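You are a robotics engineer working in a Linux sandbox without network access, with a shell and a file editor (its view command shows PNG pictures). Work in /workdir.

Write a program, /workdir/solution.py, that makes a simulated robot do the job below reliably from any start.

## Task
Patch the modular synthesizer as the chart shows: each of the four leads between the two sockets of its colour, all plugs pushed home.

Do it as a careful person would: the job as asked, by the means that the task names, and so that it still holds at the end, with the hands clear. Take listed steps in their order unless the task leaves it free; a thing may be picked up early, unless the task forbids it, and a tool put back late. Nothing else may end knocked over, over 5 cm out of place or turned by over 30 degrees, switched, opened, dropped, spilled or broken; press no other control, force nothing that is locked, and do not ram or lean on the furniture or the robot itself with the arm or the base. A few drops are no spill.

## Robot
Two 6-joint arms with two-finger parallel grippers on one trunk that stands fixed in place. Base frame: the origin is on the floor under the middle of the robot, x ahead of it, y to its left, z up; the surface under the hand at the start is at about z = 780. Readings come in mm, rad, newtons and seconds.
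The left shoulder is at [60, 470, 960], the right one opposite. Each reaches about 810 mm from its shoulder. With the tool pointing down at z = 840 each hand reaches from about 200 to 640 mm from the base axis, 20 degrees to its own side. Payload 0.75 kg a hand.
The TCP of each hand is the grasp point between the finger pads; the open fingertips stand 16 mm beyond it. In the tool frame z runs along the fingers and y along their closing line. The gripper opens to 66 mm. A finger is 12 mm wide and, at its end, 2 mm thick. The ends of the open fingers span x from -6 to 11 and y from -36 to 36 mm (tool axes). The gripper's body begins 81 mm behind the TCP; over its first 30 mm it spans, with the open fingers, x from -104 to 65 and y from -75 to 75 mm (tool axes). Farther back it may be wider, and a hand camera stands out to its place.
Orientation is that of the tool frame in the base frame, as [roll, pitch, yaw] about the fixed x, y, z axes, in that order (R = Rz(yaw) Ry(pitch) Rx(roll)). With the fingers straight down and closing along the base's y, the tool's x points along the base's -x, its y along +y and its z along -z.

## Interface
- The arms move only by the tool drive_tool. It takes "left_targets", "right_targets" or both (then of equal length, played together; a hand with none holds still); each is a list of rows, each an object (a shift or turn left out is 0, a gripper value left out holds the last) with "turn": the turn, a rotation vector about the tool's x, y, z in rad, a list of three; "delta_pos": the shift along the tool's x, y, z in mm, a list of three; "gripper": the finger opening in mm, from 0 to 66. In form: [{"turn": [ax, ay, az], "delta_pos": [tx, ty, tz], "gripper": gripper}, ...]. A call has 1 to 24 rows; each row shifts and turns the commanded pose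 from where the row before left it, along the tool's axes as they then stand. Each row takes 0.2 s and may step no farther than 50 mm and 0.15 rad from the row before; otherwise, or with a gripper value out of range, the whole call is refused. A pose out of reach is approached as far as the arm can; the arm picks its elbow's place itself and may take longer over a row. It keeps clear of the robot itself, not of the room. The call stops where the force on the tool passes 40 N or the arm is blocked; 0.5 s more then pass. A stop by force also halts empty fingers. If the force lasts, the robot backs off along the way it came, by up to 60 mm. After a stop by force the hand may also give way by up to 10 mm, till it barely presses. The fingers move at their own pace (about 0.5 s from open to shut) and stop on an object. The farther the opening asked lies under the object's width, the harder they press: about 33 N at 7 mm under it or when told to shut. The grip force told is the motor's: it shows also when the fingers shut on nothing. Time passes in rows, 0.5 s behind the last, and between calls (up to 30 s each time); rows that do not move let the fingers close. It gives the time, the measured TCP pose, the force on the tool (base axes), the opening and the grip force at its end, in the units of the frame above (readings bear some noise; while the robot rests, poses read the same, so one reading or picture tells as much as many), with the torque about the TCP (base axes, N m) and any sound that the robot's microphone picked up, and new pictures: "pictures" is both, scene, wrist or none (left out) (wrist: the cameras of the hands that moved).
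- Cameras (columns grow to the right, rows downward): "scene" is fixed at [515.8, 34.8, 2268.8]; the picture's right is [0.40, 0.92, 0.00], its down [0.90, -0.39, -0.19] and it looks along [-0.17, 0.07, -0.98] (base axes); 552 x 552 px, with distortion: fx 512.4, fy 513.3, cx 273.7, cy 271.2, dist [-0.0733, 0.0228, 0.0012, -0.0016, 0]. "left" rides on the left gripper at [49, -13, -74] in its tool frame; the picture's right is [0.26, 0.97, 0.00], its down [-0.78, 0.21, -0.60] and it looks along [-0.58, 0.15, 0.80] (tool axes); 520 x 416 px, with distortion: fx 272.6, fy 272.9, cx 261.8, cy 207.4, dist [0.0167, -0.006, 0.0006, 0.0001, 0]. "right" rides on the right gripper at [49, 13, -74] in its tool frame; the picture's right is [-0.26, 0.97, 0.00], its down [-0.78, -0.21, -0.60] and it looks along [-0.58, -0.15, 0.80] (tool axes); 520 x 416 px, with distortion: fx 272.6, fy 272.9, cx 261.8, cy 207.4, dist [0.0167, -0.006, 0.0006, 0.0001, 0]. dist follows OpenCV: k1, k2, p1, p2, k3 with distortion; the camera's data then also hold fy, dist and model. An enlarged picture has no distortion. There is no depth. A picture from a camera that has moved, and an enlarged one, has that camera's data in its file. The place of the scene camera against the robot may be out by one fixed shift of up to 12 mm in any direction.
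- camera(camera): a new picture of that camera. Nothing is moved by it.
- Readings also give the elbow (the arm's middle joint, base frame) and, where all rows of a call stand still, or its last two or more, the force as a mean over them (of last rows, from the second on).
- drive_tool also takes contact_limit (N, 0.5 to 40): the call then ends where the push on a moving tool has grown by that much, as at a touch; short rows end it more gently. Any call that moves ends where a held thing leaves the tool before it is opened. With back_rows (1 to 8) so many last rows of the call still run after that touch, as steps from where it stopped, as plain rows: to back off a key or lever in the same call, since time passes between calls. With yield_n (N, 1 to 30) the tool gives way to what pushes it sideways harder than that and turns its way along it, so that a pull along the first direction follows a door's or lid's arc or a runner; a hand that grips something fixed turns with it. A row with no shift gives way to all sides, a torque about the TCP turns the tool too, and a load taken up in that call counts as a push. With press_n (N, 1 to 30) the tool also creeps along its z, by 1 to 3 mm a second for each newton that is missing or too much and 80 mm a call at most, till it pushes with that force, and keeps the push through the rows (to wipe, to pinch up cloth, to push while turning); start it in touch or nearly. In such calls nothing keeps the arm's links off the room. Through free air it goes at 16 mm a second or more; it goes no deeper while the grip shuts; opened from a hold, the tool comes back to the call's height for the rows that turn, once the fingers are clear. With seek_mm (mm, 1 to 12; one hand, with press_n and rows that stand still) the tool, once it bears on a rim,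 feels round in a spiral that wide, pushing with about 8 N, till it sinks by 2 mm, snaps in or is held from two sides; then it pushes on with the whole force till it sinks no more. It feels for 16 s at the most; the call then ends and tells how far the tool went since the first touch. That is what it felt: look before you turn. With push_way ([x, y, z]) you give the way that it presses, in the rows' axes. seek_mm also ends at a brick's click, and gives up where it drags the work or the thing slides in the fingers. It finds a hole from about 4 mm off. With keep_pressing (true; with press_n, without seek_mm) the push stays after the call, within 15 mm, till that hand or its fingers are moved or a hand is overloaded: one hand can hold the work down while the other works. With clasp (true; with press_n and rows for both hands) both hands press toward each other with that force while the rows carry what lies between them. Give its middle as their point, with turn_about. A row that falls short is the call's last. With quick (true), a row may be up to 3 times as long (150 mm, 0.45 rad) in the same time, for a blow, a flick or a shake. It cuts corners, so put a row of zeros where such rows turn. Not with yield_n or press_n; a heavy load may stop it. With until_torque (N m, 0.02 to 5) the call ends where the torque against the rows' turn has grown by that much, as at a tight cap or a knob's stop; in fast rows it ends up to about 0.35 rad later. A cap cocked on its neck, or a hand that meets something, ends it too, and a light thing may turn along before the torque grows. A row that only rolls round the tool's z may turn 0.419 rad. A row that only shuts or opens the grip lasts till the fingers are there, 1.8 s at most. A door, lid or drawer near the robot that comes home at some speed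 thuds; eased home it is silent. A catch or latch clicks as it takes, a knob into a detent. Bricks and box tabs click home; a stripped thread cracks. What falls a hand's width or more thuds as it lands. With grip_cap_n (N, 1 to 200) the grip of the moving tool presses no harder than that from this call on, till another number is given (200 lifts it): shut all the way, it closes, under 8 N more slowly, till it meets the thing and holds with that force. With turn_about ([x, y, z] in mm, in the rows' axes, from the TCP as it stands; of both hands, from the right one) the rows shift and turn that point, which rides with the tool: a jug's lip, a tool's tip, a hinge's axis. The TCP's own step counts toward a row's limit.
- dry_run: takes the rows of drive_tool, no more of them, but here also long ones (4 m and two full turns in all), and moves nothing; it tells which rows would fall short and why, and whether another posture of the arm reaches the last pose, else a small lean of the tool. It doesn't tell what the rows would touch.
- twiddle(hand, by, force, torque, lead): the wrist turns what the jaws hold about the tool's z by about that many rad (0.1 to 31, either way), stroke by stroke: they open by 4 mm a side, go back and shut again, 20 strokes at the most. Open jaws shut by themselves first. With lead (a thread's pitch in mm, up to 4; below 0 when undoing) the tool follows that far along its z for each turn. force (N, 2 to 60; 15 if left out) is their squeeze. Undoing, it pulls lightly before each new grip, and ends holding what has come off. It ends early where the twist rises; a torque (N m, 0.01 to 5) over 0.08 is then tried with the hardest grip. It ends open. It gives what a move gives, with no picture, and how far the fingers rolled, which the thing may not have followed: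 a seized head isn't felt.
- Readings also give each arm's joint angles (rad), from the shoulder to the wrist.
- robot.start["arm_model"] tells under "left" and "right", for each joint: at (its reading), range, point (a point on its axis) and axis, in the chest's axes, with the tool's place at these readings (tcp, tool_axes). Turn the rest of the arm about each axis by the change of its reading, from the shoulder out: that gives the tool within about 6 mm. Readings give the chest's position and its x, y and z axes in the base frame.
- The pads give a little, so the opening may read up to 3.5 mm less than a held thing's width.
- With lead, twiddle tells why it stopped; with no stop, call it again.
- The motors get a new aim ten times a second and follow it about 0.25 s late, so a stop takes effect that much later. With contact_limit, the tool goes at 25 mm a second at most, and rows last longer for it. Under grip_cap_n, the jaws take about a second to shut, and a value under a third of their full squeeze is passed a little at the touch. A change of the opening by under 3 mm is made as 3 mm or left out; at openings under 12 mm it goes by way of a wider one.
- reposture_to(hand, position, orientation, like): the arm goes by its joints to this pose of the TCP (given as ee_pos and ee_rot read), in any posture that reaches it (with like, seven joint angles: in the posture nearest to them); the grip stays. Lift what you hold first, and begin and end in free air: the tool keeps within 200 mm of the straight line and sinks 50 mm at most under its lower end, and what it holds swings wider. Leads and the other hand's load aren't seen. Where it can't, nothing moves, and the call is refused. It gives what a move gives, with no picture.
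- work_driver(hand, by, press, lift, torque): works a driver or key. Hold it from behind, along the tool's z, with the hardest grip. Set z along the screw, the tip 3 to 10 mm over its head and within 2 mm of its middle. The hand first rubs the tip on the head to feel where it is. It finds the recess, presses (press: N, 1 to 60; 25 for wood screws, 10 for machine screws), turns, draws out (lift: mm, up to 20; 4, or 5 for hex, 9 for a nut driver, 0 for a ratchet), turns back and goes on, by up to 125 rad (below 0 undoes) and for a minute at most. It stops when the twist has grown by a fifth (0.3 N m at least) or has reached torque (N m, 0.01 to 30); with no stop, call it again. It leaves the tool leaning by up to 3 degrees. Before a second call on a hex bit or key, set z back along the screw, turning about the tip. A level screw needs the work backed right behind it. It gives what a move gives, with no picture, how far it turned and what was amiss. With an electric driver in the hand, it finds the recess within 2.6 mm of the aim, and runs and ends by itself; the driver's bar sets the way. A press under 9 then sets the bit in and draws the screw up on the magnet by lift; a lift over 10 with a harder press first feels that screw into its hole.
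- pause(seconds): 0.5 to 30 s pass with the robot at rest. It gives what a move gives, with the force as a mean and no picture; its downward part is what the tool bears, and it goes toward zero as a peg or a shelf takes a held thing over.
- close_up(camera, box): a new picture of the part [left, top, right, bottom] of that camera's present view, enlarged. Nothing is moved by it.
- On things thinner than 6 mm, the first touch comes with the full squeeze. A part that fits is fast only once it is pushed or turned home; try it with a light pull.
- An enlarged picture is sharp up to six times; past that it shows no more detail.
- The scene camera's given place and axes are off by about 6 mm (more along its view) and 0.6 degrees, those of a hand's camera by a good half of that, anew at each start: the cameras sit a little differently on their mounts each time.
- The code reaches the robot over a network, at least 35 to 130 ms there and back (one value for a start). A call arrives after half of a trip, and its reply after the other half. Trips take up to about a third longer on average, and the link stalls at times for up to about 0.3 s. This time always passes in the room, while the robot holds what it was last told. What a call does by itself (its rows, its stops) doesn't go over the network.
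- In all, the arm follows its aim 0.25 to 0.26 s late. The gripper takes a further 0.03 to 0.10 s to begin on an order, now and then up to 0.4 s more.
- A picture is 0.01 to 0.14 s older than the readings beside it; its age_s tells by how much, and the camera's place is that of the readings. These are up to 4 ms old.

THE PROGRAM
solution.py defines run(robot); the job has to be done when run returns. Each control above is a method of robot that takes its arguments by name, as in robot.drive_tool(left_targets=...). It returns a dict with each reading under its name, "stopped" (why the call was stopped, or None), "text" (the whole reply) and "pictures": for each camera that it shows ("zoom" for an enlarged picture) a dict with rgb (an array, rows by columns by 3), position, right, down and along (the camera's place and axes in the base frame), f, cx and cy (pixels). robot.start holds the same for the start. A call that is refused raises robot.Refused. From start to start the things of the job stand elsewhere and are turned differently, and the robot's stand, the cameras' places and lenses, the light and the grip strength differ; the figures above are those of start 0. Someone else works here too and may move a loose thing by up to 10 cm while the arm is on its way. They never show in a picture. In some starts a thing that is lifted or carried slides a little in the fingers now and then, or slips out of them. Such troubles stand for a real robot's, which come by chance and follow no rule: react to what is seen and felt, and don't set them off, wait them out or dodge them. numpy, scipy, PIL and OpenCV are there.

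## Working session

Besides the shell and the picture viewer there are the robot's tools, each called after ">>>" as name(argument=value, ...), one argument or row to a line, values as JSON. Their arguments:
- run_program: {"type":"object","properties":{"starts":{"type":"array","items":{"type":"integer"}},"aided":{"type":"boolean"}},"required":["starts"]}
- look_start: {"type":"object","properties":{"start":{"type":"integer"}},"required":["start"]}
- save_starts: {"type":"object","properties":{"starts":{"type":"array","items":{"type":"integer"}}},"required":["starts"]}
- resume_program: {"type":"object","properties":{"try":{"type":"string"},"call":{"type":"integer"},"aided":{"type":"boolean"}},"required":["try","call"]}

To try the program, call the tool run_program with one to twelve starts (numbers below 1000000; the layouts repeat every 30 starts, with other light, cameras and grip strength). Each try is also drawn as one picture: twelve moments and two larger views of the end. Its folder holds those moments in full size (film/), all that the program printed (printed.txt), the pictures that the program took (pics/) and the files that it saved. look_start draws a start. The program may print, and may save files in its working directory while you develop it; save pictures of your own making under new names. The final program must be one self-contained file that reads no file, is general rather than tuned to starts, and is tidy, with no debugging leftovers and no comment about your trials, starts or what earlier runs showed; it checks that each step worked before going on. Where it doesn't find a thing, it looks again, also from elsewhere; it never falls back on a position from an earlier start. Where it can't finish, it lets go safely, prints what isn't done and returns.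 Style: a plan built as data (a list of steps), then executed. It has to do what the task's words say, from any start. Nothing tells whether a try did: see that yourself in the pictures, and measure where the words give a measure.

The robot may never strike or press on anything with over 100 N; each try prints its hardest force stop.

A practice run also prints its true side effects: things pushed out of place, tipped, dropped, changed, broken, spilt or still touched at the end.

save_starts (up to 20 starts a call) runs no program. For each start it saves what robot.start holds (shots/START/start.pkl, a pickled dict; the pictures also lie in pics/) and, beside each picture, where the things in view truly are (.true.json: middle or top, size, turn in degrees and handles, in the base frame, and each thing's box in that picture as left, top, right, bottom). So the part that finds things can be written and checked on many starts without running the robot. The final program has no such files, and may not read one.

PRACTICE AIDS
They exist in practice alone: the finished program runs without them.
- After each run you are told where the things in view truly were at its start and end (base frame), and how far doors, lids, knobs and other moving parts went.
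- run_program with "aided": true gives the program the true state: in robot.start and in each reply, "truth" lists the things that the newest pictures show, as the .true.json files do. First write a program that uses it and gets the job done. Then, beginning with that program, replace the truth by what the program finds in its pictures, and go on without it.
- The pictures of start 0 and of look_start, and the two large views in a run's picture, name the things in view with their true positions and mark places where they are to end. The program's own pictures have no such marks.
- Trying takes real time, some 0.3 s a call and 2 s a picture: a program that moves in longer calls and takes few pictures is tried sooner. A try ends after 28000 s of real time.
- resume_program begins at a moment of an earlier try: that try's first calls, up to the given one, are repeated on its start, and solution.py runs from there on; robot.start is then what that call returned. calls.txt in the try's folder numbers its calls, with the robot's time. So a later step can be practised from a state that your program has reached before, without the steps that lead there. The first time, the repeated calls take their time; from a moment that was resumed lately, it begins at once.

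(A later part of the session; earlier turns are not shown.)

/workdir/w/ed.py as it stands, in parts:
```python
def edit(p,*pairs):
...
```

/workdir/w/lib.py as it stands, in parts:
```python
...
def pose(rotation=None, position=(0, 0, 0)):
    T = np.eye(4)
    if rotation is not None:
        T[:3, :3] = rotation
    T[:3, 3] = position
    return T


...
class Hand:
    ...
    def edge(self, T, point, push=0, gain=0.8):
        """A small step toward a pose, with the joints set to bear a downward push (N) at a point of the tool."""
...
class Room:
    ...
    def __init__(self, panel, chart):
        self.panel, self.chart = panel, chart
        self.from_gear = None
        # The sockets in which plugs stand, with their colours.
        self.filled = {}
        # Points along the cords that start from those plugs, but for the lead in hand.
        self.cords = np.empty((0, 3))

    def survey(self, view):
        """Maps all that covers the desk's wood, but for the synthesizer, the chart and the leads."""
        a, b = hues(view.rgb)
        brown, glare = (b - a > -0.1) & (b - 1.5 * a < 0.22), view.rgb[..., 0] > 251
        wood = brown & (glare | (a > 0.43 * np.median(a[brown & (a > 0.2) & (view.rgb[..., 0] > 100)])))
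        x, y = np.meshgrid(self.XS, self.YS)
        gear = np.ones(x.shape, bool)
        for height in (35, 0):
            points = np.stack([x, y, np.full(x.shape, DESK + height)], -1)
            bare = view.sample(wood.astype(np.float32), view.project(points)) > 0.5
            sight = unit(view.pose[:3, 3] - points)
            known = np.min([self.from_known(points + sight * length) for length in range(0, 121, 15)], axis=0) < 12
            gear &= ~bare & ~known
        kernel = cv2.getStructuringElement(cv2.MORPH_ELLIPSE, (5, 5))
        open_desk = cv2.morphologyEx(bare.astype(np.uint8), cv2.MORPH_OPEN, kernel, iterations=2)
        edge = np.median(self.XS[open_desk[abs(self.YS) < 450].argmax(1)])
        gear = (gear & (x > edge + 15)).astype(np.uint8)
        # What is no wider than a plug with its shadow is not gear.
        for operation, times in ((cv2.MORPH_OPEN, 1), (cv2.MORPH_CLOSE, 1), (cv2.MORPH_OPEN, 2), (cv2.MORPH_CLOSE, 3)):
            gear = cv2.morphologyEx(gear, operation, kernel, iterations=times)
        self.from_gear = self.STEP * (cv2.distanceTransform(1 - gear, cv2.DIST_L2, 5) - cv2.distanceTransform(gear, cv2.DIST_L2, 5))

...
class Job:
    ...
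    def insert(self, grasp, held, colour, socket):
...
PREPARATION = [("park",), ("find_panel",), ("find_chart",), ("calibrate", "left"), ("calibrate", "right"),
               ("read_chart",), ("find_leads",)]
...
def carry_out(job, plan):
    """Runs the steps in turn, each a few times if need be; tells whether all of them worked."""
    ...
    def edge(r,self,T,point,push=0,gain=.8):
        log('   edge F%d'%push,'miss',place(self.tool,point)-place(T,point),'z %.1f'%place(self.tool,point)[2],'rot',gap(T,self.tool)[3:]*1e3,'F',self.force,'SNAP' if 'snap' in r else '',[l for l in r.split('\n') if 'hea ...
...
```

```bash
cd /workdir; ls runs/054_start210 runs/054_start210/film; ls runs/054_start210/pics | tail -8; cat w/mont.py; cat w/res.py; cat w/hooks.py | head -120
```

```text
runs/054_start210:
calls.txt
film
film.png
pics
printed.txt
solution.py

runs/054_start210/film:
00_0s.png
01_51s.png
02_95s.png
03_164s.png
04_253s.png
05_358s.png
06_524s.png
07_650s.png
08_773s.png
09_906s.png
10_1030s.png
11_1156s.png
732_zoom.json
732_zoom.png
735_zoom.json
735_zoom.png
736_zoom.json
736_zoom.png
737_zoom.json
737_zoom.png
import cv2,numpy as np,sys
# usage: mont.py out cols scale files...
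out,cols,sc=sys.argv[1],int(sys.argv[2]),float(sys.argv[3])
fs=sys.argv[4:]
ims=[]
for f in fs:
    i=cv2.imread(f)
    i=cv2.resize(i,None,fx=sc,fy=sc,interpolation=cv2.INTER_AREA if sc<1 else cv2.INTER_CUBIC)
    cv2.putText(i,f.split('/')[-1][:-4],(3,14),0,0.45,(0,255,255),1)
    ims.append(i)
H=max(i.shape[0] for i in ims);W=max(i.shape[1] for i in ims)
ims=[cv2.copyMakeBorder(i,0,H-i.shape[0],0,W-i.shape[1],0) for i in ims]
while len(ims)%cols: ims.append(ims[0]*0)
cv2.imwrite(out,np.vstack([np.hstack(ims[k:k+cols]) for k in range(0,len(ims),cols)]))
import sys;sys.path.insert(0,'/workdir/w')
from lib import *
import glob
COL={'filter in':'red','oscillator out':'red','filter sweep':'green','wobble sine':'green','filter out':'yellow','output in':'yellow','envelope out':'blue','output level':'blue'}
def revive(robot,path,filled=None):
    robot=Counting(robot);job=pickle.load(open(sorted(glob.glob(path))[0],'rb'));job=job[0] if isinstance(job,tuple) else job
    job.refused=robot.Refused;job.scene.robot=robot;r=robot.pause(seconds=.5)
    for h in job.hands: h.parked=h.parking(job.scene.pose[:3,3]);h.robot=h.camera.robot=robot;h.read(r);h.take_bearings()
    if filled is not None: job.room.filled={s:COL[s] for s in filled};job.heights={s:0 for s in filled}
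    job.attempts=Counter();job.planner.laid=[];job.planner.picked=[];job.chart.match=getattr(job.chart,'match',0.6);hooks(job);return job

import os,time,traceback
STATE={'n':0,'job':None,'calls':0}
def wrap(cls,name,after=None,before=None):
    f=getattr(cls,name)
    def g(*a,**k):
        if before: before(*a,**k)
        r=f(*a,**k)
        if after: after(r,*a,**k)
        return r
    setattr(cls,name,g)
def uv(job,p): return place(inverse(job.panel.pose),p.middle).round(1),job.panel.pose[:3,:3].T@p.way
def hooks(job):
    STATE['job']=job;os.makedirs('fits',exist_ok=True)
    robot=job.hands[0].robot
    def fit(r,self,views,colour,*a,**k):
        p,ag=r;STATE['n']+=1;n=STATE['n'];who=sys._getframe(2).f_code.co_name
        log('  fit',n,who,colour,*uv(job,p),'moved',p.middle-self.middle,'%.1f deg'%np.degrees(angle_between(p.way,self.way)),np.array(ag))
        sheet('fits/%03d.png'%n,[draw(v,p,240) for v in views],len(views))
        if min(ag)<.6 and who not in('sightlines','height_in'): pickle.dump((self,views,colour,a,k),open('fits/%03d.pkl'%n,'wb'))
    wrap(Plug,'fit',fit)
    def loc0(self,views,*a,**k): STATE['g']=views[0].pose
    def loc(r,self,views,*a,**k): d=gap(STATE['g'],views[0].pose);log('  locate' if r>=15 else '  NOLOC',r,d[:3],np.degrees(d[3:]))
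    wrap(Panel,'locate',loc,loc0)
    wrap(Panel,'search',lambda r,self,*a:log('  locate panel %.2f'%r[0],r[1][:3,3]))
    wrap(Chart,'refine',lambda r,self,v,*a,**k:log('  locate chart %.2f'%r[0],r[1][:3,3],self.read(v,r[1]) is not None))
    def edge(r,self,T,point,push=0,gain=.8):
        log('   edge F%d'%push,'miss',place(self.tool,point)-place(T,point),'z %.1f'%place(self.tool,point)[2],'rot',gap(T,self.tool)[3:]*1e3,'F',self.force,'SNAP' if 'snap' in r else '',[l for l in r.split('\n') if 'heard' in l and 'snap' not in l] or '')
    wrap(Hand,'edge',edge)
    wrap(Hand,'feel',lambda r,self:log('  feel',r*1e3,'sag',self.sag*1e3))
    def snap(name):
        pickle.dump(job,open(name,'wb'))
    def grasp0(self,plugs,socket,*a,**k): STATE['t']=time.process_time();[log(' FOUND',*uv(job,p.plug)) for p in plugs]
    def grasp(g,self,plugs,socket,*a,**k):
        if not g: log(' NO GRASP');return
        T=g.hand.chain.forward(g.end)[0];Tp=g.hand.chain.forward(g.pick)[0]
        log(' GRASP %.1fs cost %.1f twist %.0f'%(time.process_time()-STATE['t'],g.cost,np.degrees(self.twist(g))),g.hand.side,'plug',[p is g.handle for p in plugs].index(True),'BA'[int(g.held.way[0]>0)]+'%.0f'%np.degrees(np.arccos(g.held.way[2])),'room %.1f'%self.snag(Tp,g.handle),'az %.0f'%np.degrees(bearing(T[:3,2])),'q',g.pick,g.end,'post %.2f %d'%(abs(g.posts[0].way@T[:3,1]),g.posts[0].distance))
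    wrap(Planner,'grasp',grasp,grasp0)
    wrap(Job,'take',lambda r,self,g,*a:log('  took',r.middle,r.way,'planned',g.held.middle,'open',g.hand.opening))
    wrap(Job,'measure',lambda r,self,*a,**k:log('  held',r[0].middle,r[0].way,'%.2f'%r[1]))
    wrap(Job,'height_in',lambda r,self,*a,**k:log(' HEIGHT',a[2],'%.1f'%r))
    def step(self,*a): log('STEP',*a,'call',STATE['calls']);pickle.dump(job,open('job%04d.pkl'%STATE['calls'],'wb'))
    wrap(Job,'plug_in',before=step);wrap(Job,'push_again',before=lambda s,*a:log('STEP reseat',*a));wrap(Job,'inspect',before=lambda s:log('STEP inspect call',STATE['calls']))
    wrap(sys.modules[__name__],'cord_handles',lambda r,c,*a:log(' CORD',(len(c)-1)*CORD_STEP,place(inverse(job.panel.pose),c[-1]).round()))
    wrap(Job,'map_cords',lambda r,self,*a:log('  mapped',len(self.room.cords)))
    def wayin(path,self,hand,end,held):
        P=[hand.chain.forward(q)[0] for q in path];T=hand.chain.forward(end)[0];L=place(inverse(job.panel.pose),[place(X,held.middle) for X in P])
        log(' LANE',(job.panel.pose[:3,:3].T@(P[-1]-T)[:3,3]).round().astype(int),'h%d'%(L[:,2].max()+50),'v%d'%L[:,1].min(),'shove %.1f+%.1f'%(self.shove([hand.tool]+P,9,held),self.shove([P[-1],T,shifted(T,-30*UP)],9,held)))
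        pickle.dump((job,end,held,hand.side),open('fits/way%04d.pkl'%STATE['calls'],'wb'))
    wrap(Planner,'way_in',wayin)
    wrap(Planner,'way_out',lambda r,self,T:log('  out',r.round(),'%.1f'%self.shove([T,shifted(T,r)],16)))
    def ca(r,self,cs):
        for r,c in zip(_caught(self,cs),cs): log('  caught' if r is None else ' CAUGHT',r,len(c),self.lookup(self.from_gear,c).min().round(),self.lookup(self.from_gear,c)[-1].round())
    _caught=Room.caught;wrap(Room,'caught',ca)
    def tr2(r,views,colour,*a):
        STATE['n']+=1;sheet('fits/%03d.png'%STATE['n'],[draw_cord(v,r,300) for v in views],len(views));log('  trace',STATE['n'],colour,len(r));STATE.get('dump') and pickle.dump((job,views,colour,a[0]),open('fits/%03d.tr'%STATE['n'],'wb'))
    wrap(sys.modules[__name__],'trace',tr2)
    def shift(g,self,handles,*a):
        if not g: log(' SHIFT NONE') if handles else 0;return
        log(' SHIFT c%d b%d'%(g.cost,g.handle.behind),g.hand.side[0].upper(),'BA'[int(g.held.way[0]>0)]+'%.0f'%np.degrees(np.arccos(g.held.way[2])),'to',*uv(job,g.held.moved(g.hand.chain.forward(g.end)[0])))
    wrap(Planner,'shift',shift)
    def surv(r,self):
        STATE['s']=STATE.get('s',0)+1;v=self.scene.look(self.panel.pose[:3,3],680)
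        im,_=v.flatten(v.rgb,shifted(self.panel.pose,-25*UP),np.arange(-330,330,1.),np.arange(170,-190,-1.));cv2.imwrite('s%02d.png'%STATE['s'],im[...,::-1]);log('SURVEY',STATE['s'])
    wrap(Job,'survey',surv)
    def tr(self,*a):
        Exception.__init__(self,*a);log(' TROUBLE',*a,[f.name for f in traceback.extract_stack()[-6:-1] if f.name!='g'][-2:])
    Trouble.__init__=tr
class Counting:
    def __init__(s,r): s.r=r;s.start=r.start;s.Refused=r.Refused
    def __getattr__(s,n):
        f=getattr(s.r,n)
        def g(**k):
            STATE['calls']+=1
            if STATE['calls']>1250: raise SystemExit('call cap')
            r=f(**k)
            if r.get('stopped') or 'out of reach' in r['text']: log(' STOP call',STATE['calls'],r.get('stopped') or 'out of reach')
            return r
        return g

Job.__getstate__=lambda s:{k:v for k,v in s.__dict__.items() if k!='refused'}
_run=run
def run(robot):
    wrap(Job,'__init__',lambda r,self,*a:hooks(self));wrap(Job,'find_leads',lambda r,self:log('PANEL',self.panel.pose[:3,3].round(),'%.0f'%(np.degrees(bearing(self.panel.pose[:3,1]))),*['%s%d'%(c[0],v) for c,v in self.rows.items()]))
    _run(Counting(robot))
_take=Job.take
def take2(self,g,*a):
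    r=_take(self,g,*a);log('  lifted F',g.hand.force,'rise %.1f'%(g.hand.tool[2,3]-self.carried[2][2,3]+2));return r
Job.take=take2
wrap(Hand,'read',lambda r,self,reply:setattr(self,'force',np.array(reply[self.side+'_force'])))
```

```bash
cd /workdir; for s in 210 213 216 221; do python -c "
import cv2;i=cv2.imread('runs/054_start$s/film.png');print(i.shape)"; done; python - <<'E'
import cv2,numpy as np
ims=[]
for s in (210,213,216,221):
    i=cv2.imread(f'/workdir/runs/054_start{s}/film.png');H=i.shape[0]
    ims.append(i)
cv2.imwrite('/tmp/a.png',ims[0])
E
```

```text
(1000, 1280, 3)
(1000, 1280, 3)
(1000, 1280, 3)
(1000, 1280, 3)
```

View /tmp/a.png

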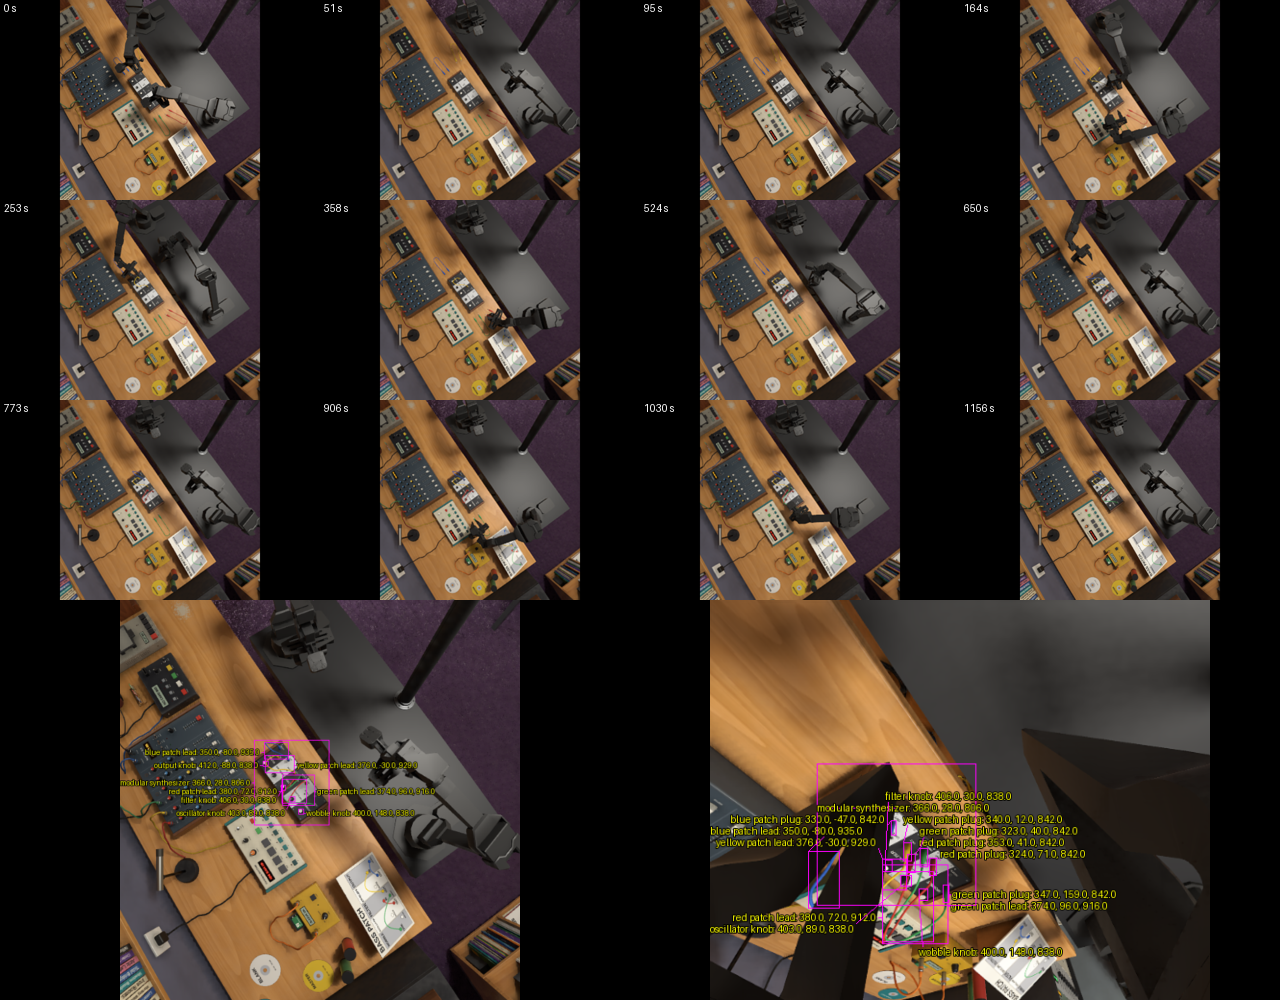

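```bash
cd /workdir; fs=""; for s in 210 213 216 221; do fs="$fs $(ls runs/054_start$s/pics/*.png | tail -12 | awk 'NR%2==1')"; done; python w/mont.py /tmp/a.png 6 0.5 $fs; cat runs/054_start220/printed.txt; sed -n 575,660p runs/054_start220/calls.txt | cut -c1-120
```

```text
patch blue output level: the blue lead is not in the fingers
patch blue output level: the blue plug cannot be taken as it lies
patch blue output level: the blue plug cannot be taken as it lies
patch blue output level: the blue plug cannot be taken as it lies
patch blue output level: the blue plug cannot be taken as it lies
patch blue output level: the blue plug cannot be taken as it lies
patch blue output level: the blue plug cannot be taken as it lies
patch blue output level: the blue plug cannot be taken as it lies
patch blue output level: the blue plug cannot be taken as it lies
patch blue output level: the blue plug cannot be taken as it lies
patch blue output level: the blue plug cannot be taken as it lies
patch blue output level: the blue plug cannot be taken as it lies
Not done: blue plug in output level
575 1028.3 s drive_tool
576 1033.8 s drive_tool
577 1035.1 s drive_tool
578 1039.9 s drive_tool
579 1040.0 s close_up
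580 1040.1 s close_up
581 1040.3 s close_up
582 1045.7 s drive_tool
583 1045.8 s camera
584 1045.9 s close_up
585 1046.5 s close_up
586 1049.9 s drive_tool
587 1050.0 s close_up
588 1053.2 s drive_tool
589 1053.2 s close_up
590 1058.7 s drive_tool
591 1059.8 s drive_tool
592 1059.9 s close_up
593 1065.5 s drive_tool
594 1069.6 s drive_tool
595 1069.7 s close_up
596 1082.0 s drive_tool
597 1084.0 s drive_tool
598 1084.1 s close_up
599 1084.2 s close_up
600 1089.1 s drive_tool
601 1089.1 s close_up
602 1089.2 s close_up
603 1093.2 s drive_tool
604 1093.3 s close_up
605 1093.3 s close_up
606 1098.4 s drive_tool
607 1098.5 s close_up
608 1098.5 s close_up
609 1116.7 s drive_tool
610 1116.8 s close_up
611 1120.6 s drive_tool
612 1120.7 s close_up
613 1124.7 s drive_tool
614 1124.8 s close_up
615 1130.2 s drive_tool
616 1132.2 s drive_tool
617 1132.2 s close_up
618 1137.7 s drive_tool
619 1142.7 s drive_tool
620 1142.7 s close_up
621 1175.0 s drive_tool
622 1176.2 s drive_tool
623 1177.3 s drive_tool
624 1178.5 s drive_tool
625 1179.5 s drive_tool
626 1181.3 s drive_tool
627 1182.8 s drive_tool
628 1190.6 s drive_tool
629 1192.4 s drive_tool
630 1194.0 s drive_tool
631 1195.7 s drive_tool
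632 1201.1 s drive_tool
633 1203.3 s drive_tool
634 1203.3 s camera
635 1203.4 s close_up
636 1204.0 s close_up
637 1207.4 s drive_tool
638 1207.5 s close_up
639 1210.7 s drive_tool
640 1210.8 s close_up
641 1216.2 s drive_tool
642 1217.4 s drive_tool
643 1217.5 s close_up
644 1223.0 s drive_tool
645 1227.1 s drive_tool
646 1227.2 s close_up
647 1239.9 s drive_tool
648 1241.8 s drive_tool
649 1241.9 s close_up
650 1242.0 s close_up
651 1251.6 s close_up
652 1255.4 s drive_tool
653 1255.4 s close_up
654 1259.5 s drive_tool
655 1259.5 s close_up
656 1265.2 s drive_tool
657 1267.1 s drive_tool
658 1267.2 s close_up
659 1272.7 s drive_tool
660 1277.7 s drive_tool
```

View /tmp/a.png

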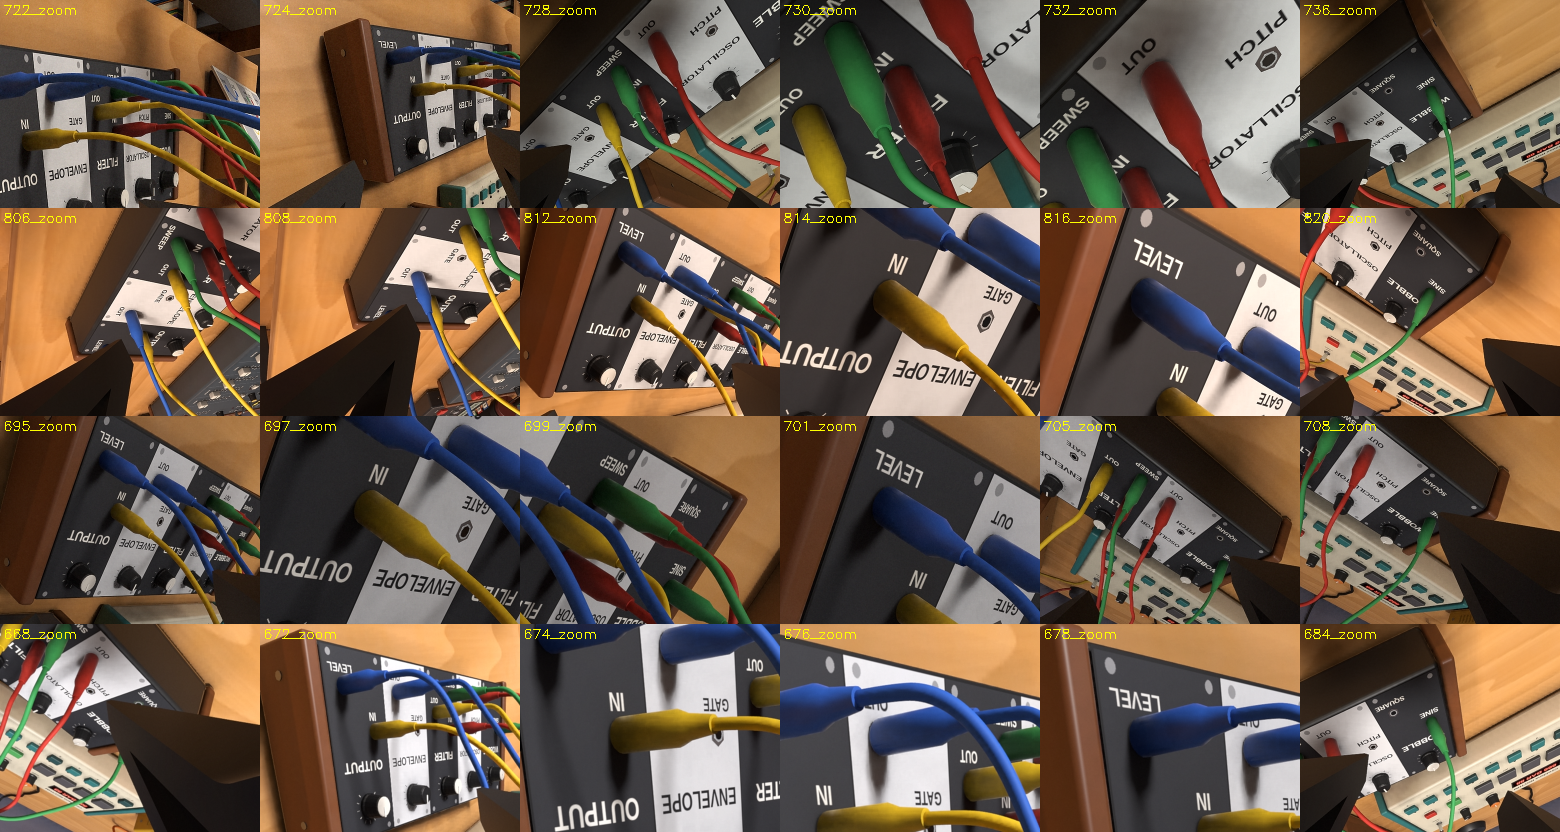

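```bash
cd /workdir; d=runs/054_start220/pics; python w/mont.py /tmp/a.png 4 0.75 $d/610_zoom.png $d/612_zoom.png $d/614_zoom.png $d/617_zoom.png $d/651_zoom.png $d/653_zoom.png $d/655_zoom.png $d/658_zoom.png $d/636_zoom.png $d/638_zoom.png $d/640_zoom.png $d/646_zoom.png; cat w/edge.py; cat w/dev3.py | head -60
```

```text
import sys;sys.path.insert(0,'/workdir/w')
from lib import *
import glob,json,os
from scipy.stats import siegelslopes
R=Room(None,None);ims=[];out={}
src=[(int(d.split('/')[-2]),d) for d in glob.glob('/workdir/shots/[0-9]*/start.pkl')]
views={s:View(pickle.load(open(d,'rb'))['pictures']['scene']) for s,d in src}
for d in glob.glob('/workdir/runs/0[45][479]_start*'):
    f=sorted(glob.glob(d+'/pics/*_scene.png'),key=lambda f:int(os.path.basename(f).split('_')[0]))
    s=int(d.split('start')[1]);v=views.get(s)
    for k,g in enumerate((f[1],f[-1])):
        j=json.load(open(g[:-3]+'json'));j['rgb']=cv2.imread(g)[...,::-1];views[s+3000*(k+1)]=View(j)
for s,view in sorted(views.items(),key=lambda a:(a[0]%30,a[0])):
    a, b = hues(view.rgb)
    brown, glare = (b - a > -0.1) & (b - 1.5 * a < 0.22), view.rgb[..., 0] > 251
    wood = brown & (glare | (a > 0.43 * np.median(a[brown & (a > 0.2) & (view.rgb[..., 0] > 100)])))
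    x, y = np.meshgrid(R.XS, R.YS)
    bare = view.sample(wood.astype(np.float32), view.project(np.stack([x, y, np.full(x.shape, DESK)], -1))) > 0.5
    kernel = cv2.getStructuringElement(cv2.MORPH_ELLIPSE, (5, 5))
    open_desk = cv2.morphologyEx(bare.astype(np.uint8), cv2.MORPH_OPEN, kernel, iterations=2)
    rows=abs(R.YS)<450;xs=R.XS[open_desk[rows].argmax(1)];ys=R.YS[rows]
    sl,ic=siegelslopes(xs,ys)
    best=max(((np.sum(abs(xs-a*ys-b)<5),a,b) for a in np.arange(-.3,.3,.01) for b in np.arange(150,450,2.)))
    if s>=3000: out.setdefault(s%30,[]).append((s,int(ic),round(sl,2),'|',int(best[2]),round(best[1],2),int(best[0])))
    if 3000<=s<6000 and len(out[s%30])==1:
        x,y=np.meshgrid(np.arange(620,100,-4.),np.arange(620,-620,-4.),indexing='ij')
        im=view.sample(view.rgb,view.project(np.stack([x,y,0*x+780],-1)))[...,::-1].copy()
        im[abs(x-sl*y-ic)<2]=(255,0,255);im[abs(x-best[1]*y-best[2])<2]=(0,255,0);cv2.putText(im,str(s%3000),(3,12),0,.4,(0,255,255));ims.append(im)
for k,v in out.items(): print(k,*[' '.join(map(str,a))+' ;' for a in v[:4]])
sheet('/tmp/g.png',ims,5)

import pickle,sys
np.set_printoptions(precision=2,suppress=True,linewidth=200)
LOG=open('log.txt','w')
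def log(*a): print(*a,file=LOG,flush=True)
rad=np.radians
DOWN=axes([0,0,-1],[-1,0,0])
Hand.__getstate__=Camera.__getstate__=lambda s:{k:v for k,v in s.__dict__.items() if k!='robot'}
def calib(s,P,vs,reach=20):
    g=vs[0].pose;n=P.locate(vs,reach);d=gap(g,vs[0].pose)
    log(' calib',s.side,n,d[:3],np.degrees(d[3:]))
    if n: s.learn(vs[0].pose)
    return n
def lean(az,tilt,sign):
    z=heading(az)*np.sin(tilt)-UP*np.cos(tilt)
    return axes(z,sign*(heading(az)*np.cos(tilt)+UP*np.sin(tilt)))
def at(R,p,point=(0,0,12)): return pose(R,np.array(p,float)-R@np.array(point,float))
def draw(view,plug,size=240,mm=80):
    off=getattr(view,'offset',0)
    pts,out,pl,w=outline(plug.middle+off,plug.way,view.pose[:3,3],1.25)
    c=view.project(plug.middle+off);sc=view.focal[0]/place(inverse(view.pose),plug.middle)[2];k=size/(mm*sc)
    M=np.array([[k,0,size/2-k*c[0]],[0,k,size/2-k*c[1]]]);im=cv2.warpAffine(view.rgb[...,::-1],M,(size,size),flags=cv2.INTER_CUBIC)
    f=lambda p:tuple(int(round(x)) for x in (view.project(p)-c)*k+size/2)
    hid=hidden(view,pts+.5*out)
    for p,o,ww,h in zip(pts,out,w,hid):
        if ww>0: cv2.line(im,f(p),f(p+o*.7),(255,0,255) if h else (255,255,0),1)
    cv2.circle(im,f(plug.at(0)+off),2,(255,255,255),1)
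    return im
def sheet(name,ims,cols):
    ims=list(ims)
    while len(ims)%cols: ims.append(ims[0]*0)
    cv2.imwrite(name,np.vstack([np.hstack(ims[k:k+cols]) for k in range(0,len(ims),cols)]))
def draw_cord(view,pts,size=400):
    px=view.project(pts);c=(px.min(0)+px.max(0))/2;k=size/max(np.ptp(px,axis=0).max()*1.35,120)
    im=cv2.warpAffine(view.rgb[...,::-1],np.array([[k,0,size/2-k*c[0]],[0,k,size/2-k*c[1]]]),(size,size),flags=cv2.INTER_CUBIC)
    for p in (px-c)*k+size/2: cv2.circle(im,(int(p[0]),int(p[1])),1,(255,255,255),-1)
    return im[ WARN:0@0.006] global loadsave.cpp:275 findDecoder imread_('runs/054_start220/pics/610_zoom.png'): can't open/read file: check file path/integrity
Traceback (most recent call last):
  File "/workdir/w/mont.py", line 8, in <module>
    i=cv2.resize(i,None,fx=sc,fy=sc,interpolation=cv2.INTER_AREA if sc<1 else cv2.INTER_CUBIC)
cv2.error: OpenCV(4.12.0) /io/opencv/modules/imgproc/src/resize.cpp:4208: error: (-215:Assertion failed) !ssize.empty() in function 'resize'
```

View /tmp/a.png

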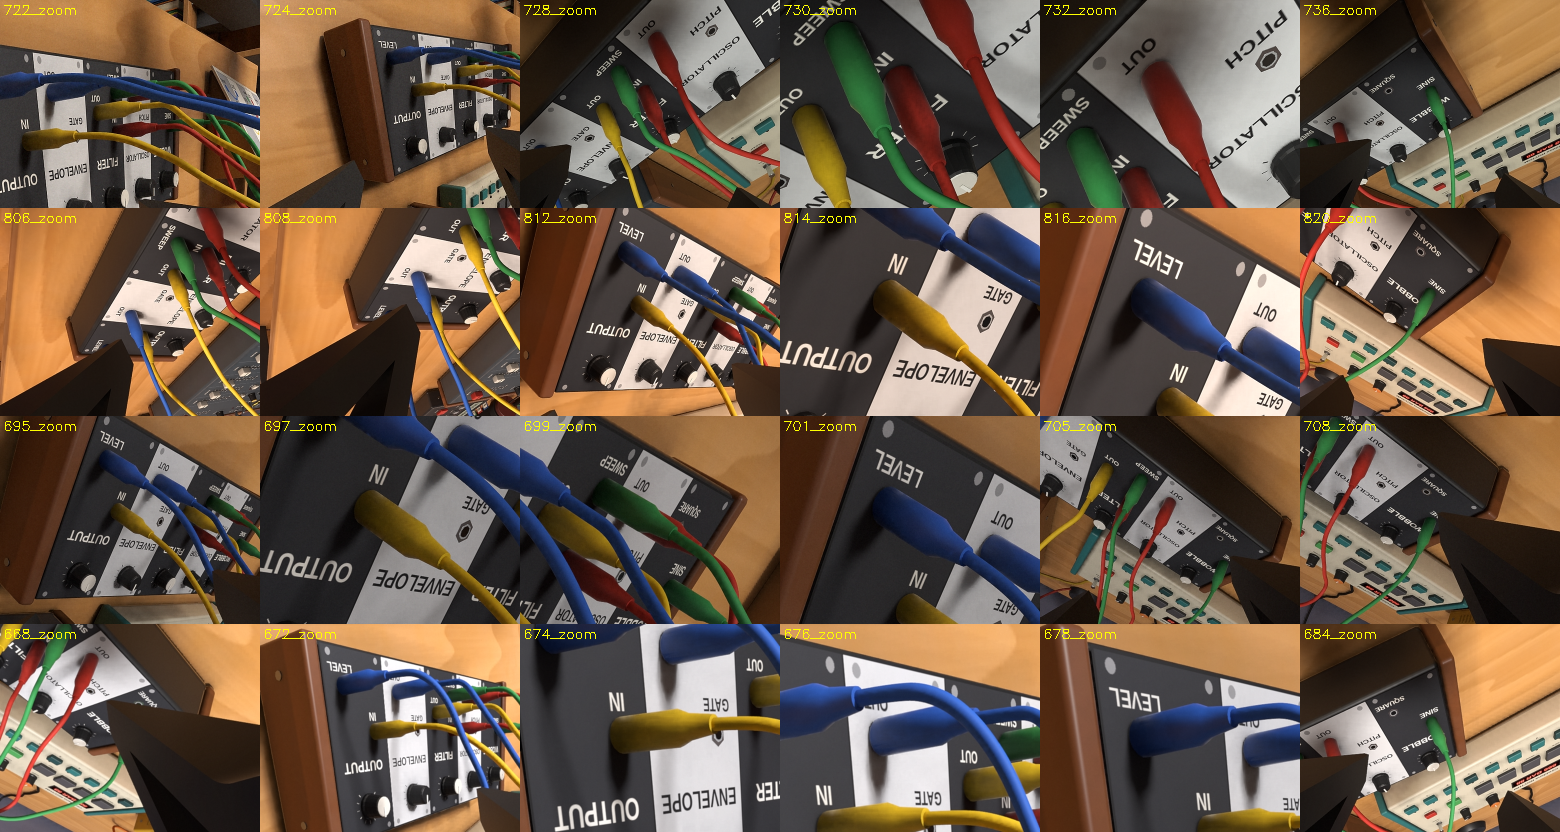

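```bash
cd /workdir; d=runs/054_start220/pics; ls $d | grep png | sort -n | awk -F_ '$1>575 && $1<720' | tr '\n' ' '; ls $d | grep png | sort -n | tail -3; wc -l runs/054_start220/calls.txt; ls $d | grep -c png
```

```text
576_zoom.png 577_zoom.png 581_zoom.png 584_zoom.png 593_zoom.png 594_zoom.png 595_zoom.png 596_zoom.png 598_zoom.png 599_zoom.png 600_zoom.png 601_zoom.png 624_zoom.png 625_zoom.png 626_zoom.png 628_scene.png 629_zoom.png 630_zoom.png 632_zoom.png 634_zoom.png 637_zoom.png 640_zoom.png 643_zoom.png 644_zoom.png 646_zoom.png 647_zoom.png 649_zoom.png 650_zoom.png 652_zoom.png 653_zoom.png 656_zoom.png 658_zoom.png 660_zoom.png 663_zoom.png 666_zoom.png 681_scene.png 682_zoom.png 683_zoom.png 685_zoom.png 687_zoom.png 690_zoom.png 693_zoom.png 696_zoom.png 697_zoom.png 698_zoom.png 700_zoom.png 702_zoom.png 706_zoom.png 709_zoom.png 1684_zoom.png
1685_zoom.png
1686_zoom.png
1627 runs/054_start220/calls.txt
732
```

```bash
cd /workdir; d=runs/054_start220/pics; python w/mont.py /tmp/a.png 4 0.75 $d/{656,658,660,663,666,683,685,687,690,693,700,702}_zoom.png
```

```text
(no output)
```

View /tmp/a.png

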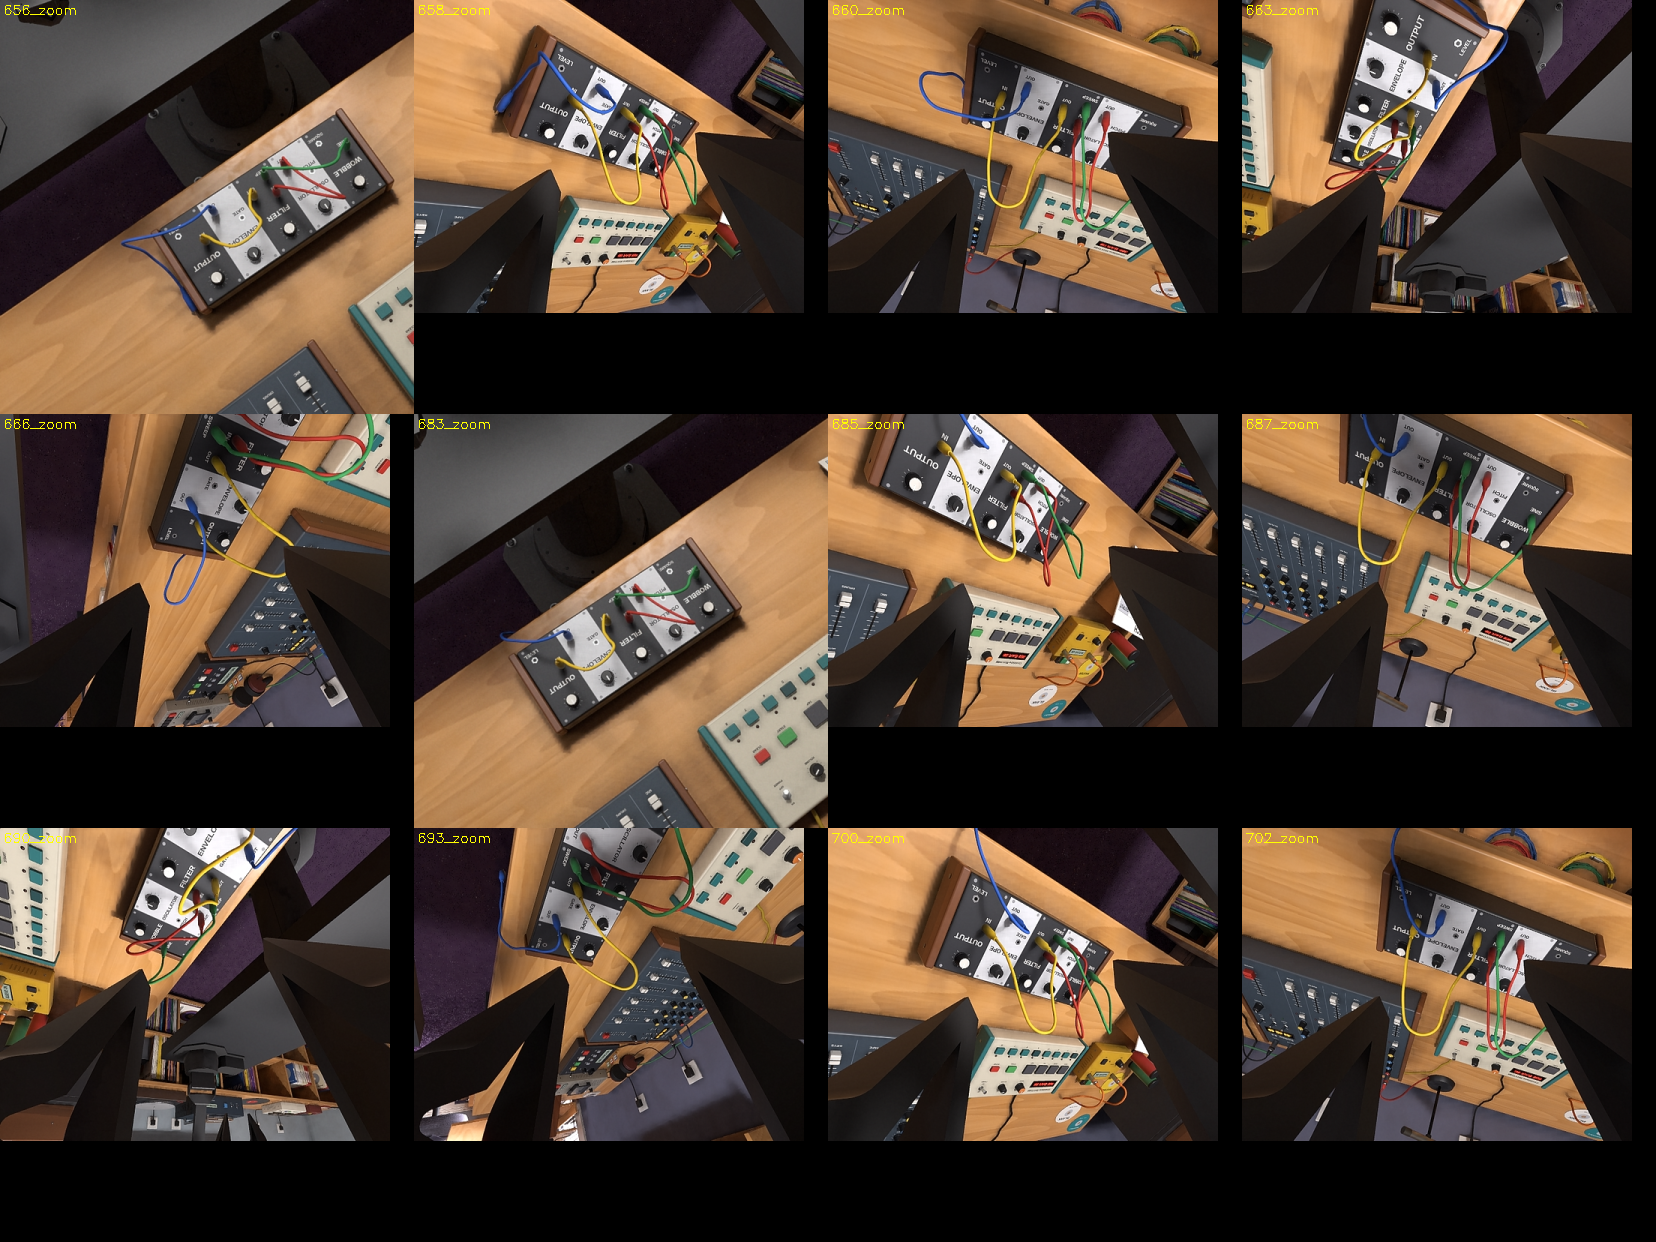

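```bash
cd /workdir; cat w/ed.py w/mk.sh; python - <<'E'
import sys;sys.path.insert(0,'/workdir/w')
from ed import edit
edit('src/e_room.py',
("""        self.from_gear = None
""","""        self.from_gear = None
        # The x of the desk's front edge.
        self.edge = 0
"""),
("""        edge = np.median(self.XS[open_desk[abs(self.YS) < 450].argmax(1)])
        gear = (gear & (x > edge + 15)).astype(np.uint8)
""","""        self.edge = np.median(self.XS[open_desk[abs(self.YS) < 450].argmax(1)])
        gear = (gear & (x > self.edge + 15)).astype(np.uint8)
"""))
E
sh w/mk.sh
cat > solution.py <<'E'
import sys;sys.path.insert(0,'/workdir/w')
import lib
from lib import *
def test(robot):
    job=Job(robot)
    all(carry_out(job,[s]) for s in PREPARATION)
    print(job.room.edge,job.panel.pose.round(2));pickle.dump(job,open('job.pkl','wb'))
lib._run=test
E
```

```text
def edit(p,*pairs):
    p='/workdir/'+p;s=open(p).read()
    for a,b in pairs:
        if isinstance(a,tuple):
            i=s.index(a[0]);j=s.index(a[1],i) if a[1] else len(s);s=s[:i]+b+s[j:]
        else:
            assert s.count(a)==1,(s.count(a),a);s=s.replace(a,b)
    open(p,'w').write(s)
cd /workdir; cat src/[a-g]_*.py w/dev3.py w/hooks.py > w/lib.py
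```

>>> run_program(
  starts=[220],
)

```text
start 220: the program ran to its end; ended at 102 s after 45 calls; force stops 0; side effects: none; picture: runs/055_start220/film.png
truly, at the start (base frame, mm): red patch lead middle [374.0, 227.0, 783.0]; red patch plug middle [388.0, 129.0, 785.0], turned -138.0 degrees; red patch plug middle [429.0, 145.0, 785.0], turned -141.0 degrees; green patch lead middle [541.0, 214.0, 783.0]; green patch plug middle [487.0, 131.0, 785.0], turned 176.0 degrees; green patch plug middle [528.0, 116.0, 785.0], turned 171.0 degrees; yellow patch lead middle [356.0, -466.0, 783.0]; yellow patch plug middle [345.0, -368.0, 785.0], turned -178.0 degrees; yellow patch plug middle [388.0, -373.0, 785.0], turned -176.0 degrees; blue patch lead middle [490.0, -434.0, 783.0]; blue patch plug middle [495.0, -336.0, 785.0], turned 174.0 degrees; blue patch plug middle [537.0, -347.0, 785.0], turned -177.0 degrees; wobble knob middle [463.0, -10.0, 838.0], turned to -0.0 degrees (shut -135.0, open 135.0); output knob middle [457.0, -246.0, 838.0], turned to -0.0 degrees (shut -135.0, open 135.0); oscillator knob middle [461.0, -69.0, 838.0], turned to -0.0 degrees (shut -135.0, open 135.0); envelope knob middle [458.0, -187.0, 838.0], turned to -0.0 degrees (shut -135.0, open 135.0)
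truly, at the end (base frame, mm): red patch lead middle [374.0, 227.0, 783.0]; red patch plug middle [388.0, 129.0, 785.0], turned -138.0 degrees; red patch plug middle [429.0, 145.0, 785.0], turned -141.0 degrees; green patch lead middle [541.0, 214.0, 783.0]; green patch plug middle [487.0, 131.0, 785.0], turned 176.0 degrees; green patch plug middle [528.0, 116.0, 785.0], turned 171.0 degrees; yellow patch lead middle [356.0, -466.0, 783.0]; yellow patch plug middle [345.0, -368.0, 785.0], turned -178.0 degrees; yellow patch plug middle [388.0, -373.0, 785.0], turned -176.0 degrees; blue patch lead middle [490.0, -434.0, 783.0]; blue patch plug middle [495.0, -336.0, 785.0], turned 174.0 degrees; blue patch plug middle [537.0, -347.0, 785.0], turned -177.0 degrees; output knob middle [457.0, -246.0, 838.0], turned to -0.0 degrees (shut -135.0, open 135.0); modular synthesizer middle [420.0, -127.0, 806.0], turned -92.0 degrees; envelope knob middle [458.0, -187.0, 838.0], turned to -0.0 degrees (shut -135.0, open 135.0); filter knob middle [460.0, -128.0, 838.0], turned to -0.0 degrees (shut -135.0, open 135.0)
truly, parts that move: wobble knob turns from -135 (shut) to 135 (open) degrees: -0 at the start, -0 to -0 on the way, -0 at the end; output knob turns from -135 (shut) to 135 (open) degrees: -0 at the start, -0 to -0 on the way, -0 at the end; oscillator knob turns from -135 (shut) to 135 (open) degrees: -0 at the start, -0 to -0 on the way, -0 at the end; envelope knob turns from -135 (shut) to 135 (open) degrees: -0 at the start, -0 to -0 on the way, -0 at the end; filter knob turns from -135 (shut) to 135 (open) degrees: -0 at the start, -0 to -0 on the way, -0 at the end
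300.0 [[   0.     1.     0.   418. ]
 [  -1.     0.     0.  -148.5]
 [   0.     0.     1.   830. ]
 [   0.     0.     0.     1. ]]
```

```bash
cd /workdir; cp w/tidy_054.py solution.py; ls runs | sed 's/_start.*//' | sort | uniq -c | tail -18 | tr '\n' ' '; grep -a -E "PANEL|STEP|FOUND|SHIFT" runs/049_start*/log.txt | head -40 | cut -c1-140
```

```text
      8 033       1 034       1 035       1 036       1 037       8 038       8 039      10 045       1 046      10 047       1 048      12 049       3 050       6 051       2 052       3 053      12 054       1 055 runs/049_start20/log.txt:PANEL [429. -19. 830.] -3 r-80 g22 y-63 b57
runs/049_start20/log.txt:STEP red filter in call 45
runs/049_start20/log.txt: FOUND [-212.2  -58.9  -44.9] [ 0.97 -0.26  0.02]
runs/049_start20/log.txt: FOUND [-223.3 -101.5  -45.2] [ 0.97 -0.25 -0.02]
runs/049_start20/log.txt:STEP red oscillator out call 106
runs/049_start20/log.txt: FOUND [-182.8  -61.9  -31.3] [-0.33 -0.66 -0.68]
runs/049_start20/log.txt:STEP yellow filter out call 164
runs/049_start20/log.txt: FOUND [222.8 -85.  -44.7] [-1.    0.01 -0.01]
runs/049_start20/log.txt: FOUND [223.1 -41.  -44.4] [-1.    0.01 -0.02]
runs/049_start20/log.txt:STEP yellow output in call 239
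runs/049_start20/log.txt: FOUND [185.9 -66.1 -31.4] [ 0.39 -0.63 -0.67]
runs/049_start20/log.txt:STEP green filter sweep call 317
runs/049_start20/log.txt: FOUND [-270.5    1.5  -44.6] [ 0.96 -0.27 -0.02]
runs/049_start20/log.txt: FOUND [-258.4   43.8  -44.7] [ 0.96 -0.27 -0.01]
runs/049_start20/log.txt:STEP green wobble sine call 392
runs/049_start20/log.txt: FOUND [-188.2  -29.   -29.1] [-0.54 -0.36 -0.76]
runs/049_start20/log.txt:STEP blue envelope out call 464
runs/049_start20/log.txt: FOUND [286.7  39.4 -44.5] [-0.79 -0.61  0.01]
runs/049_start20/log.txt: FOUND [260.2  74.6 -44.4] [-0.8  -0.6   0.01]
runs/049_start20/log.txt:STEP blue output level call 545
runs/049_start20/log.txt: FOUND [227.7  22.1 -36.8] [ 0.87 -0.18 -0.46]
runs/049_start20/log.txt:STEP inspect call 623
runs/049_start21/log.txt:PANEL [443. -80. 830.] -15 r-129 g7 y12 b122
runs/049_start21/log.txt:STEP red filter in call 44
runs/049_start21/log.txt: FOUND [-230.9 -106.1  -46. ] [ 0.99  0.16 -0.01]
runs/049_start21/log.txt: FOUND [-223.9 -149.6  -46.1] [0.99 0.16 0.01]
runs/049_start21/log.txt:STEP red oscillator out call 106
runs/049_start21/log.txt: FOUND [-178.3  -82.8  -33.1] [-0.22 -0.73 -0.64]
runs/049_start21/log.txt:STEP green filter sweep call 164
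runs/049_start21/log.txt: FOUND [-233.6   -8.4  -45.2] [0.77 0.64 0.  ]
runs/049_start21/log.txt: FOUND [-261.4   25.6  -45.3] [0.77 0.64 0.01]
runs/049_start21/log.txt:STEP green wobble sine call 237
runs/049_start21/log.txt: SHIFT c2 b89 L A75 to [-178.1  -40.6   16.5] [-0.85  0.01 -0.52]
runs/049_start21/log.txt: FOUND [-231.9  -36.9  -39.3] [-0.9  -0.24 -0.35]
runs/049_start21/log.txt:STEP yellow filter out call 359
runs/049_start21/log.txt: FOUND [239.5  33.  -44.3] [-0.94 -0.34 -0.01]
runs/049_start21/log.txt: FOUND [254.4  -8.4 -44.2] [-0.94 -0.34 -0.01]
runs/049_start21/log.txt:STEP yellow output in call 436
runs/049_start21/log.txt: FOUND [197.4  -4.7 -30.4] [ 0.63 -0.33 -0.7 ]
runs/049_start21/log.txt:STEP blue envelope out call 509
```

```bash
cd /tmp; python /workdir/w/edge.py | cut -c1-60
```

```text
0 3210 200 0.0 | 204 0.0 98 ; 6210 200 -0.0 | 196 0.0 166 ;
1 3211 253 -0.01 | 254 -0.01 151 ; 6211 253 -0.01 | 254 -0.0
2 3122 268 -0.03 | 268 -0.03 144 ; 3212 268 -0.0 | 264 0.0 1
3 3213 352 0.0 | 356 0.0 164 ; 6213 352 0.0 | 356 0.0 175 ;
4 3034 140 0.0 | 150 -0.03 64 ; 3214 204 -0.0 | 200 0.0 164 
5 3155 336 0.0 | 336 0.01 225 ; 3215 360 -0.0 | 356 0.0 183 
6 3216 308 0.0 | 304 0.0 177 ; 6216 308 -0.0 | 304 0.0 182 ;
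7 3037 212 -0.0 | 212 0.0 179 ; 3217 204 0.0 | 204 0.0 191 ;
8 3038 372 0.0 | 372 -0.01 178 ; 3068 340 0.0 | 340 -0.01 19
9 3069 217 -0.02 | 218 -0.02 165 ; 3159 168 0.0 | 168 0.01 2
10 3220 312 -0.0 | 312 0.01 119 ; 6220 312 -0.0 | 312 0.01 1
11 3221 292 0.0 | 296 0.0 170 ; 6221 292 0.0 | 296 0.0 176 ;
17 3077 348 0.0 | 348 0.0 191 ; 3137 362 -0.01 | 360 -0.01 1
18 3078 300 0.0 | 300 0.0 161 ; 6078 306 -0.01 | 300 0.0 131
19 3109 296 -0.0 | 296 0.0 141 ; 6109 296 0.0 | 296 0.0 181 
20 3020 296 0.0 | 296 0.0 141 ; 6020 296 0.0 | 296 0.0 179 ;
21 3021 308 0.0 | 308 0.0 150 ; 6021 308 0.0 | 312 0.0 143 ;
22 3022 216 0.02 | 208 0.0 130 ; 6022 210 0.01 | 208 0.0 146
23 3023 300 0.0 | 300 0.0 151 ; 6023 300 0.0 | 300 0.0 204 ;
24 3024 256 0.0 | 252 0.0 152 ; 6024 256 0.0 | 252 0.0 162 ;
25 3025 264 -0.0 | 260 0.0 170 ; 6025 264 0.0 | 260 0.0 202 
26 3026 368 0.0 | 368 0.0 225 ; 6026 368 -0.0 | 368 0.0 216 
27 3027 352 0.0 | 352 0.0 144 ; 6027 352 -0.0 | 352 0.01 166
28 3028 252 0.0 | 248 0.0 142 ; 6028 252 0.0 | 248 0.0 187 ;
29 3029 200 0.0 | 200 0.0 186 ; 6029 200 -0.0 | 200 0.0 201 
```

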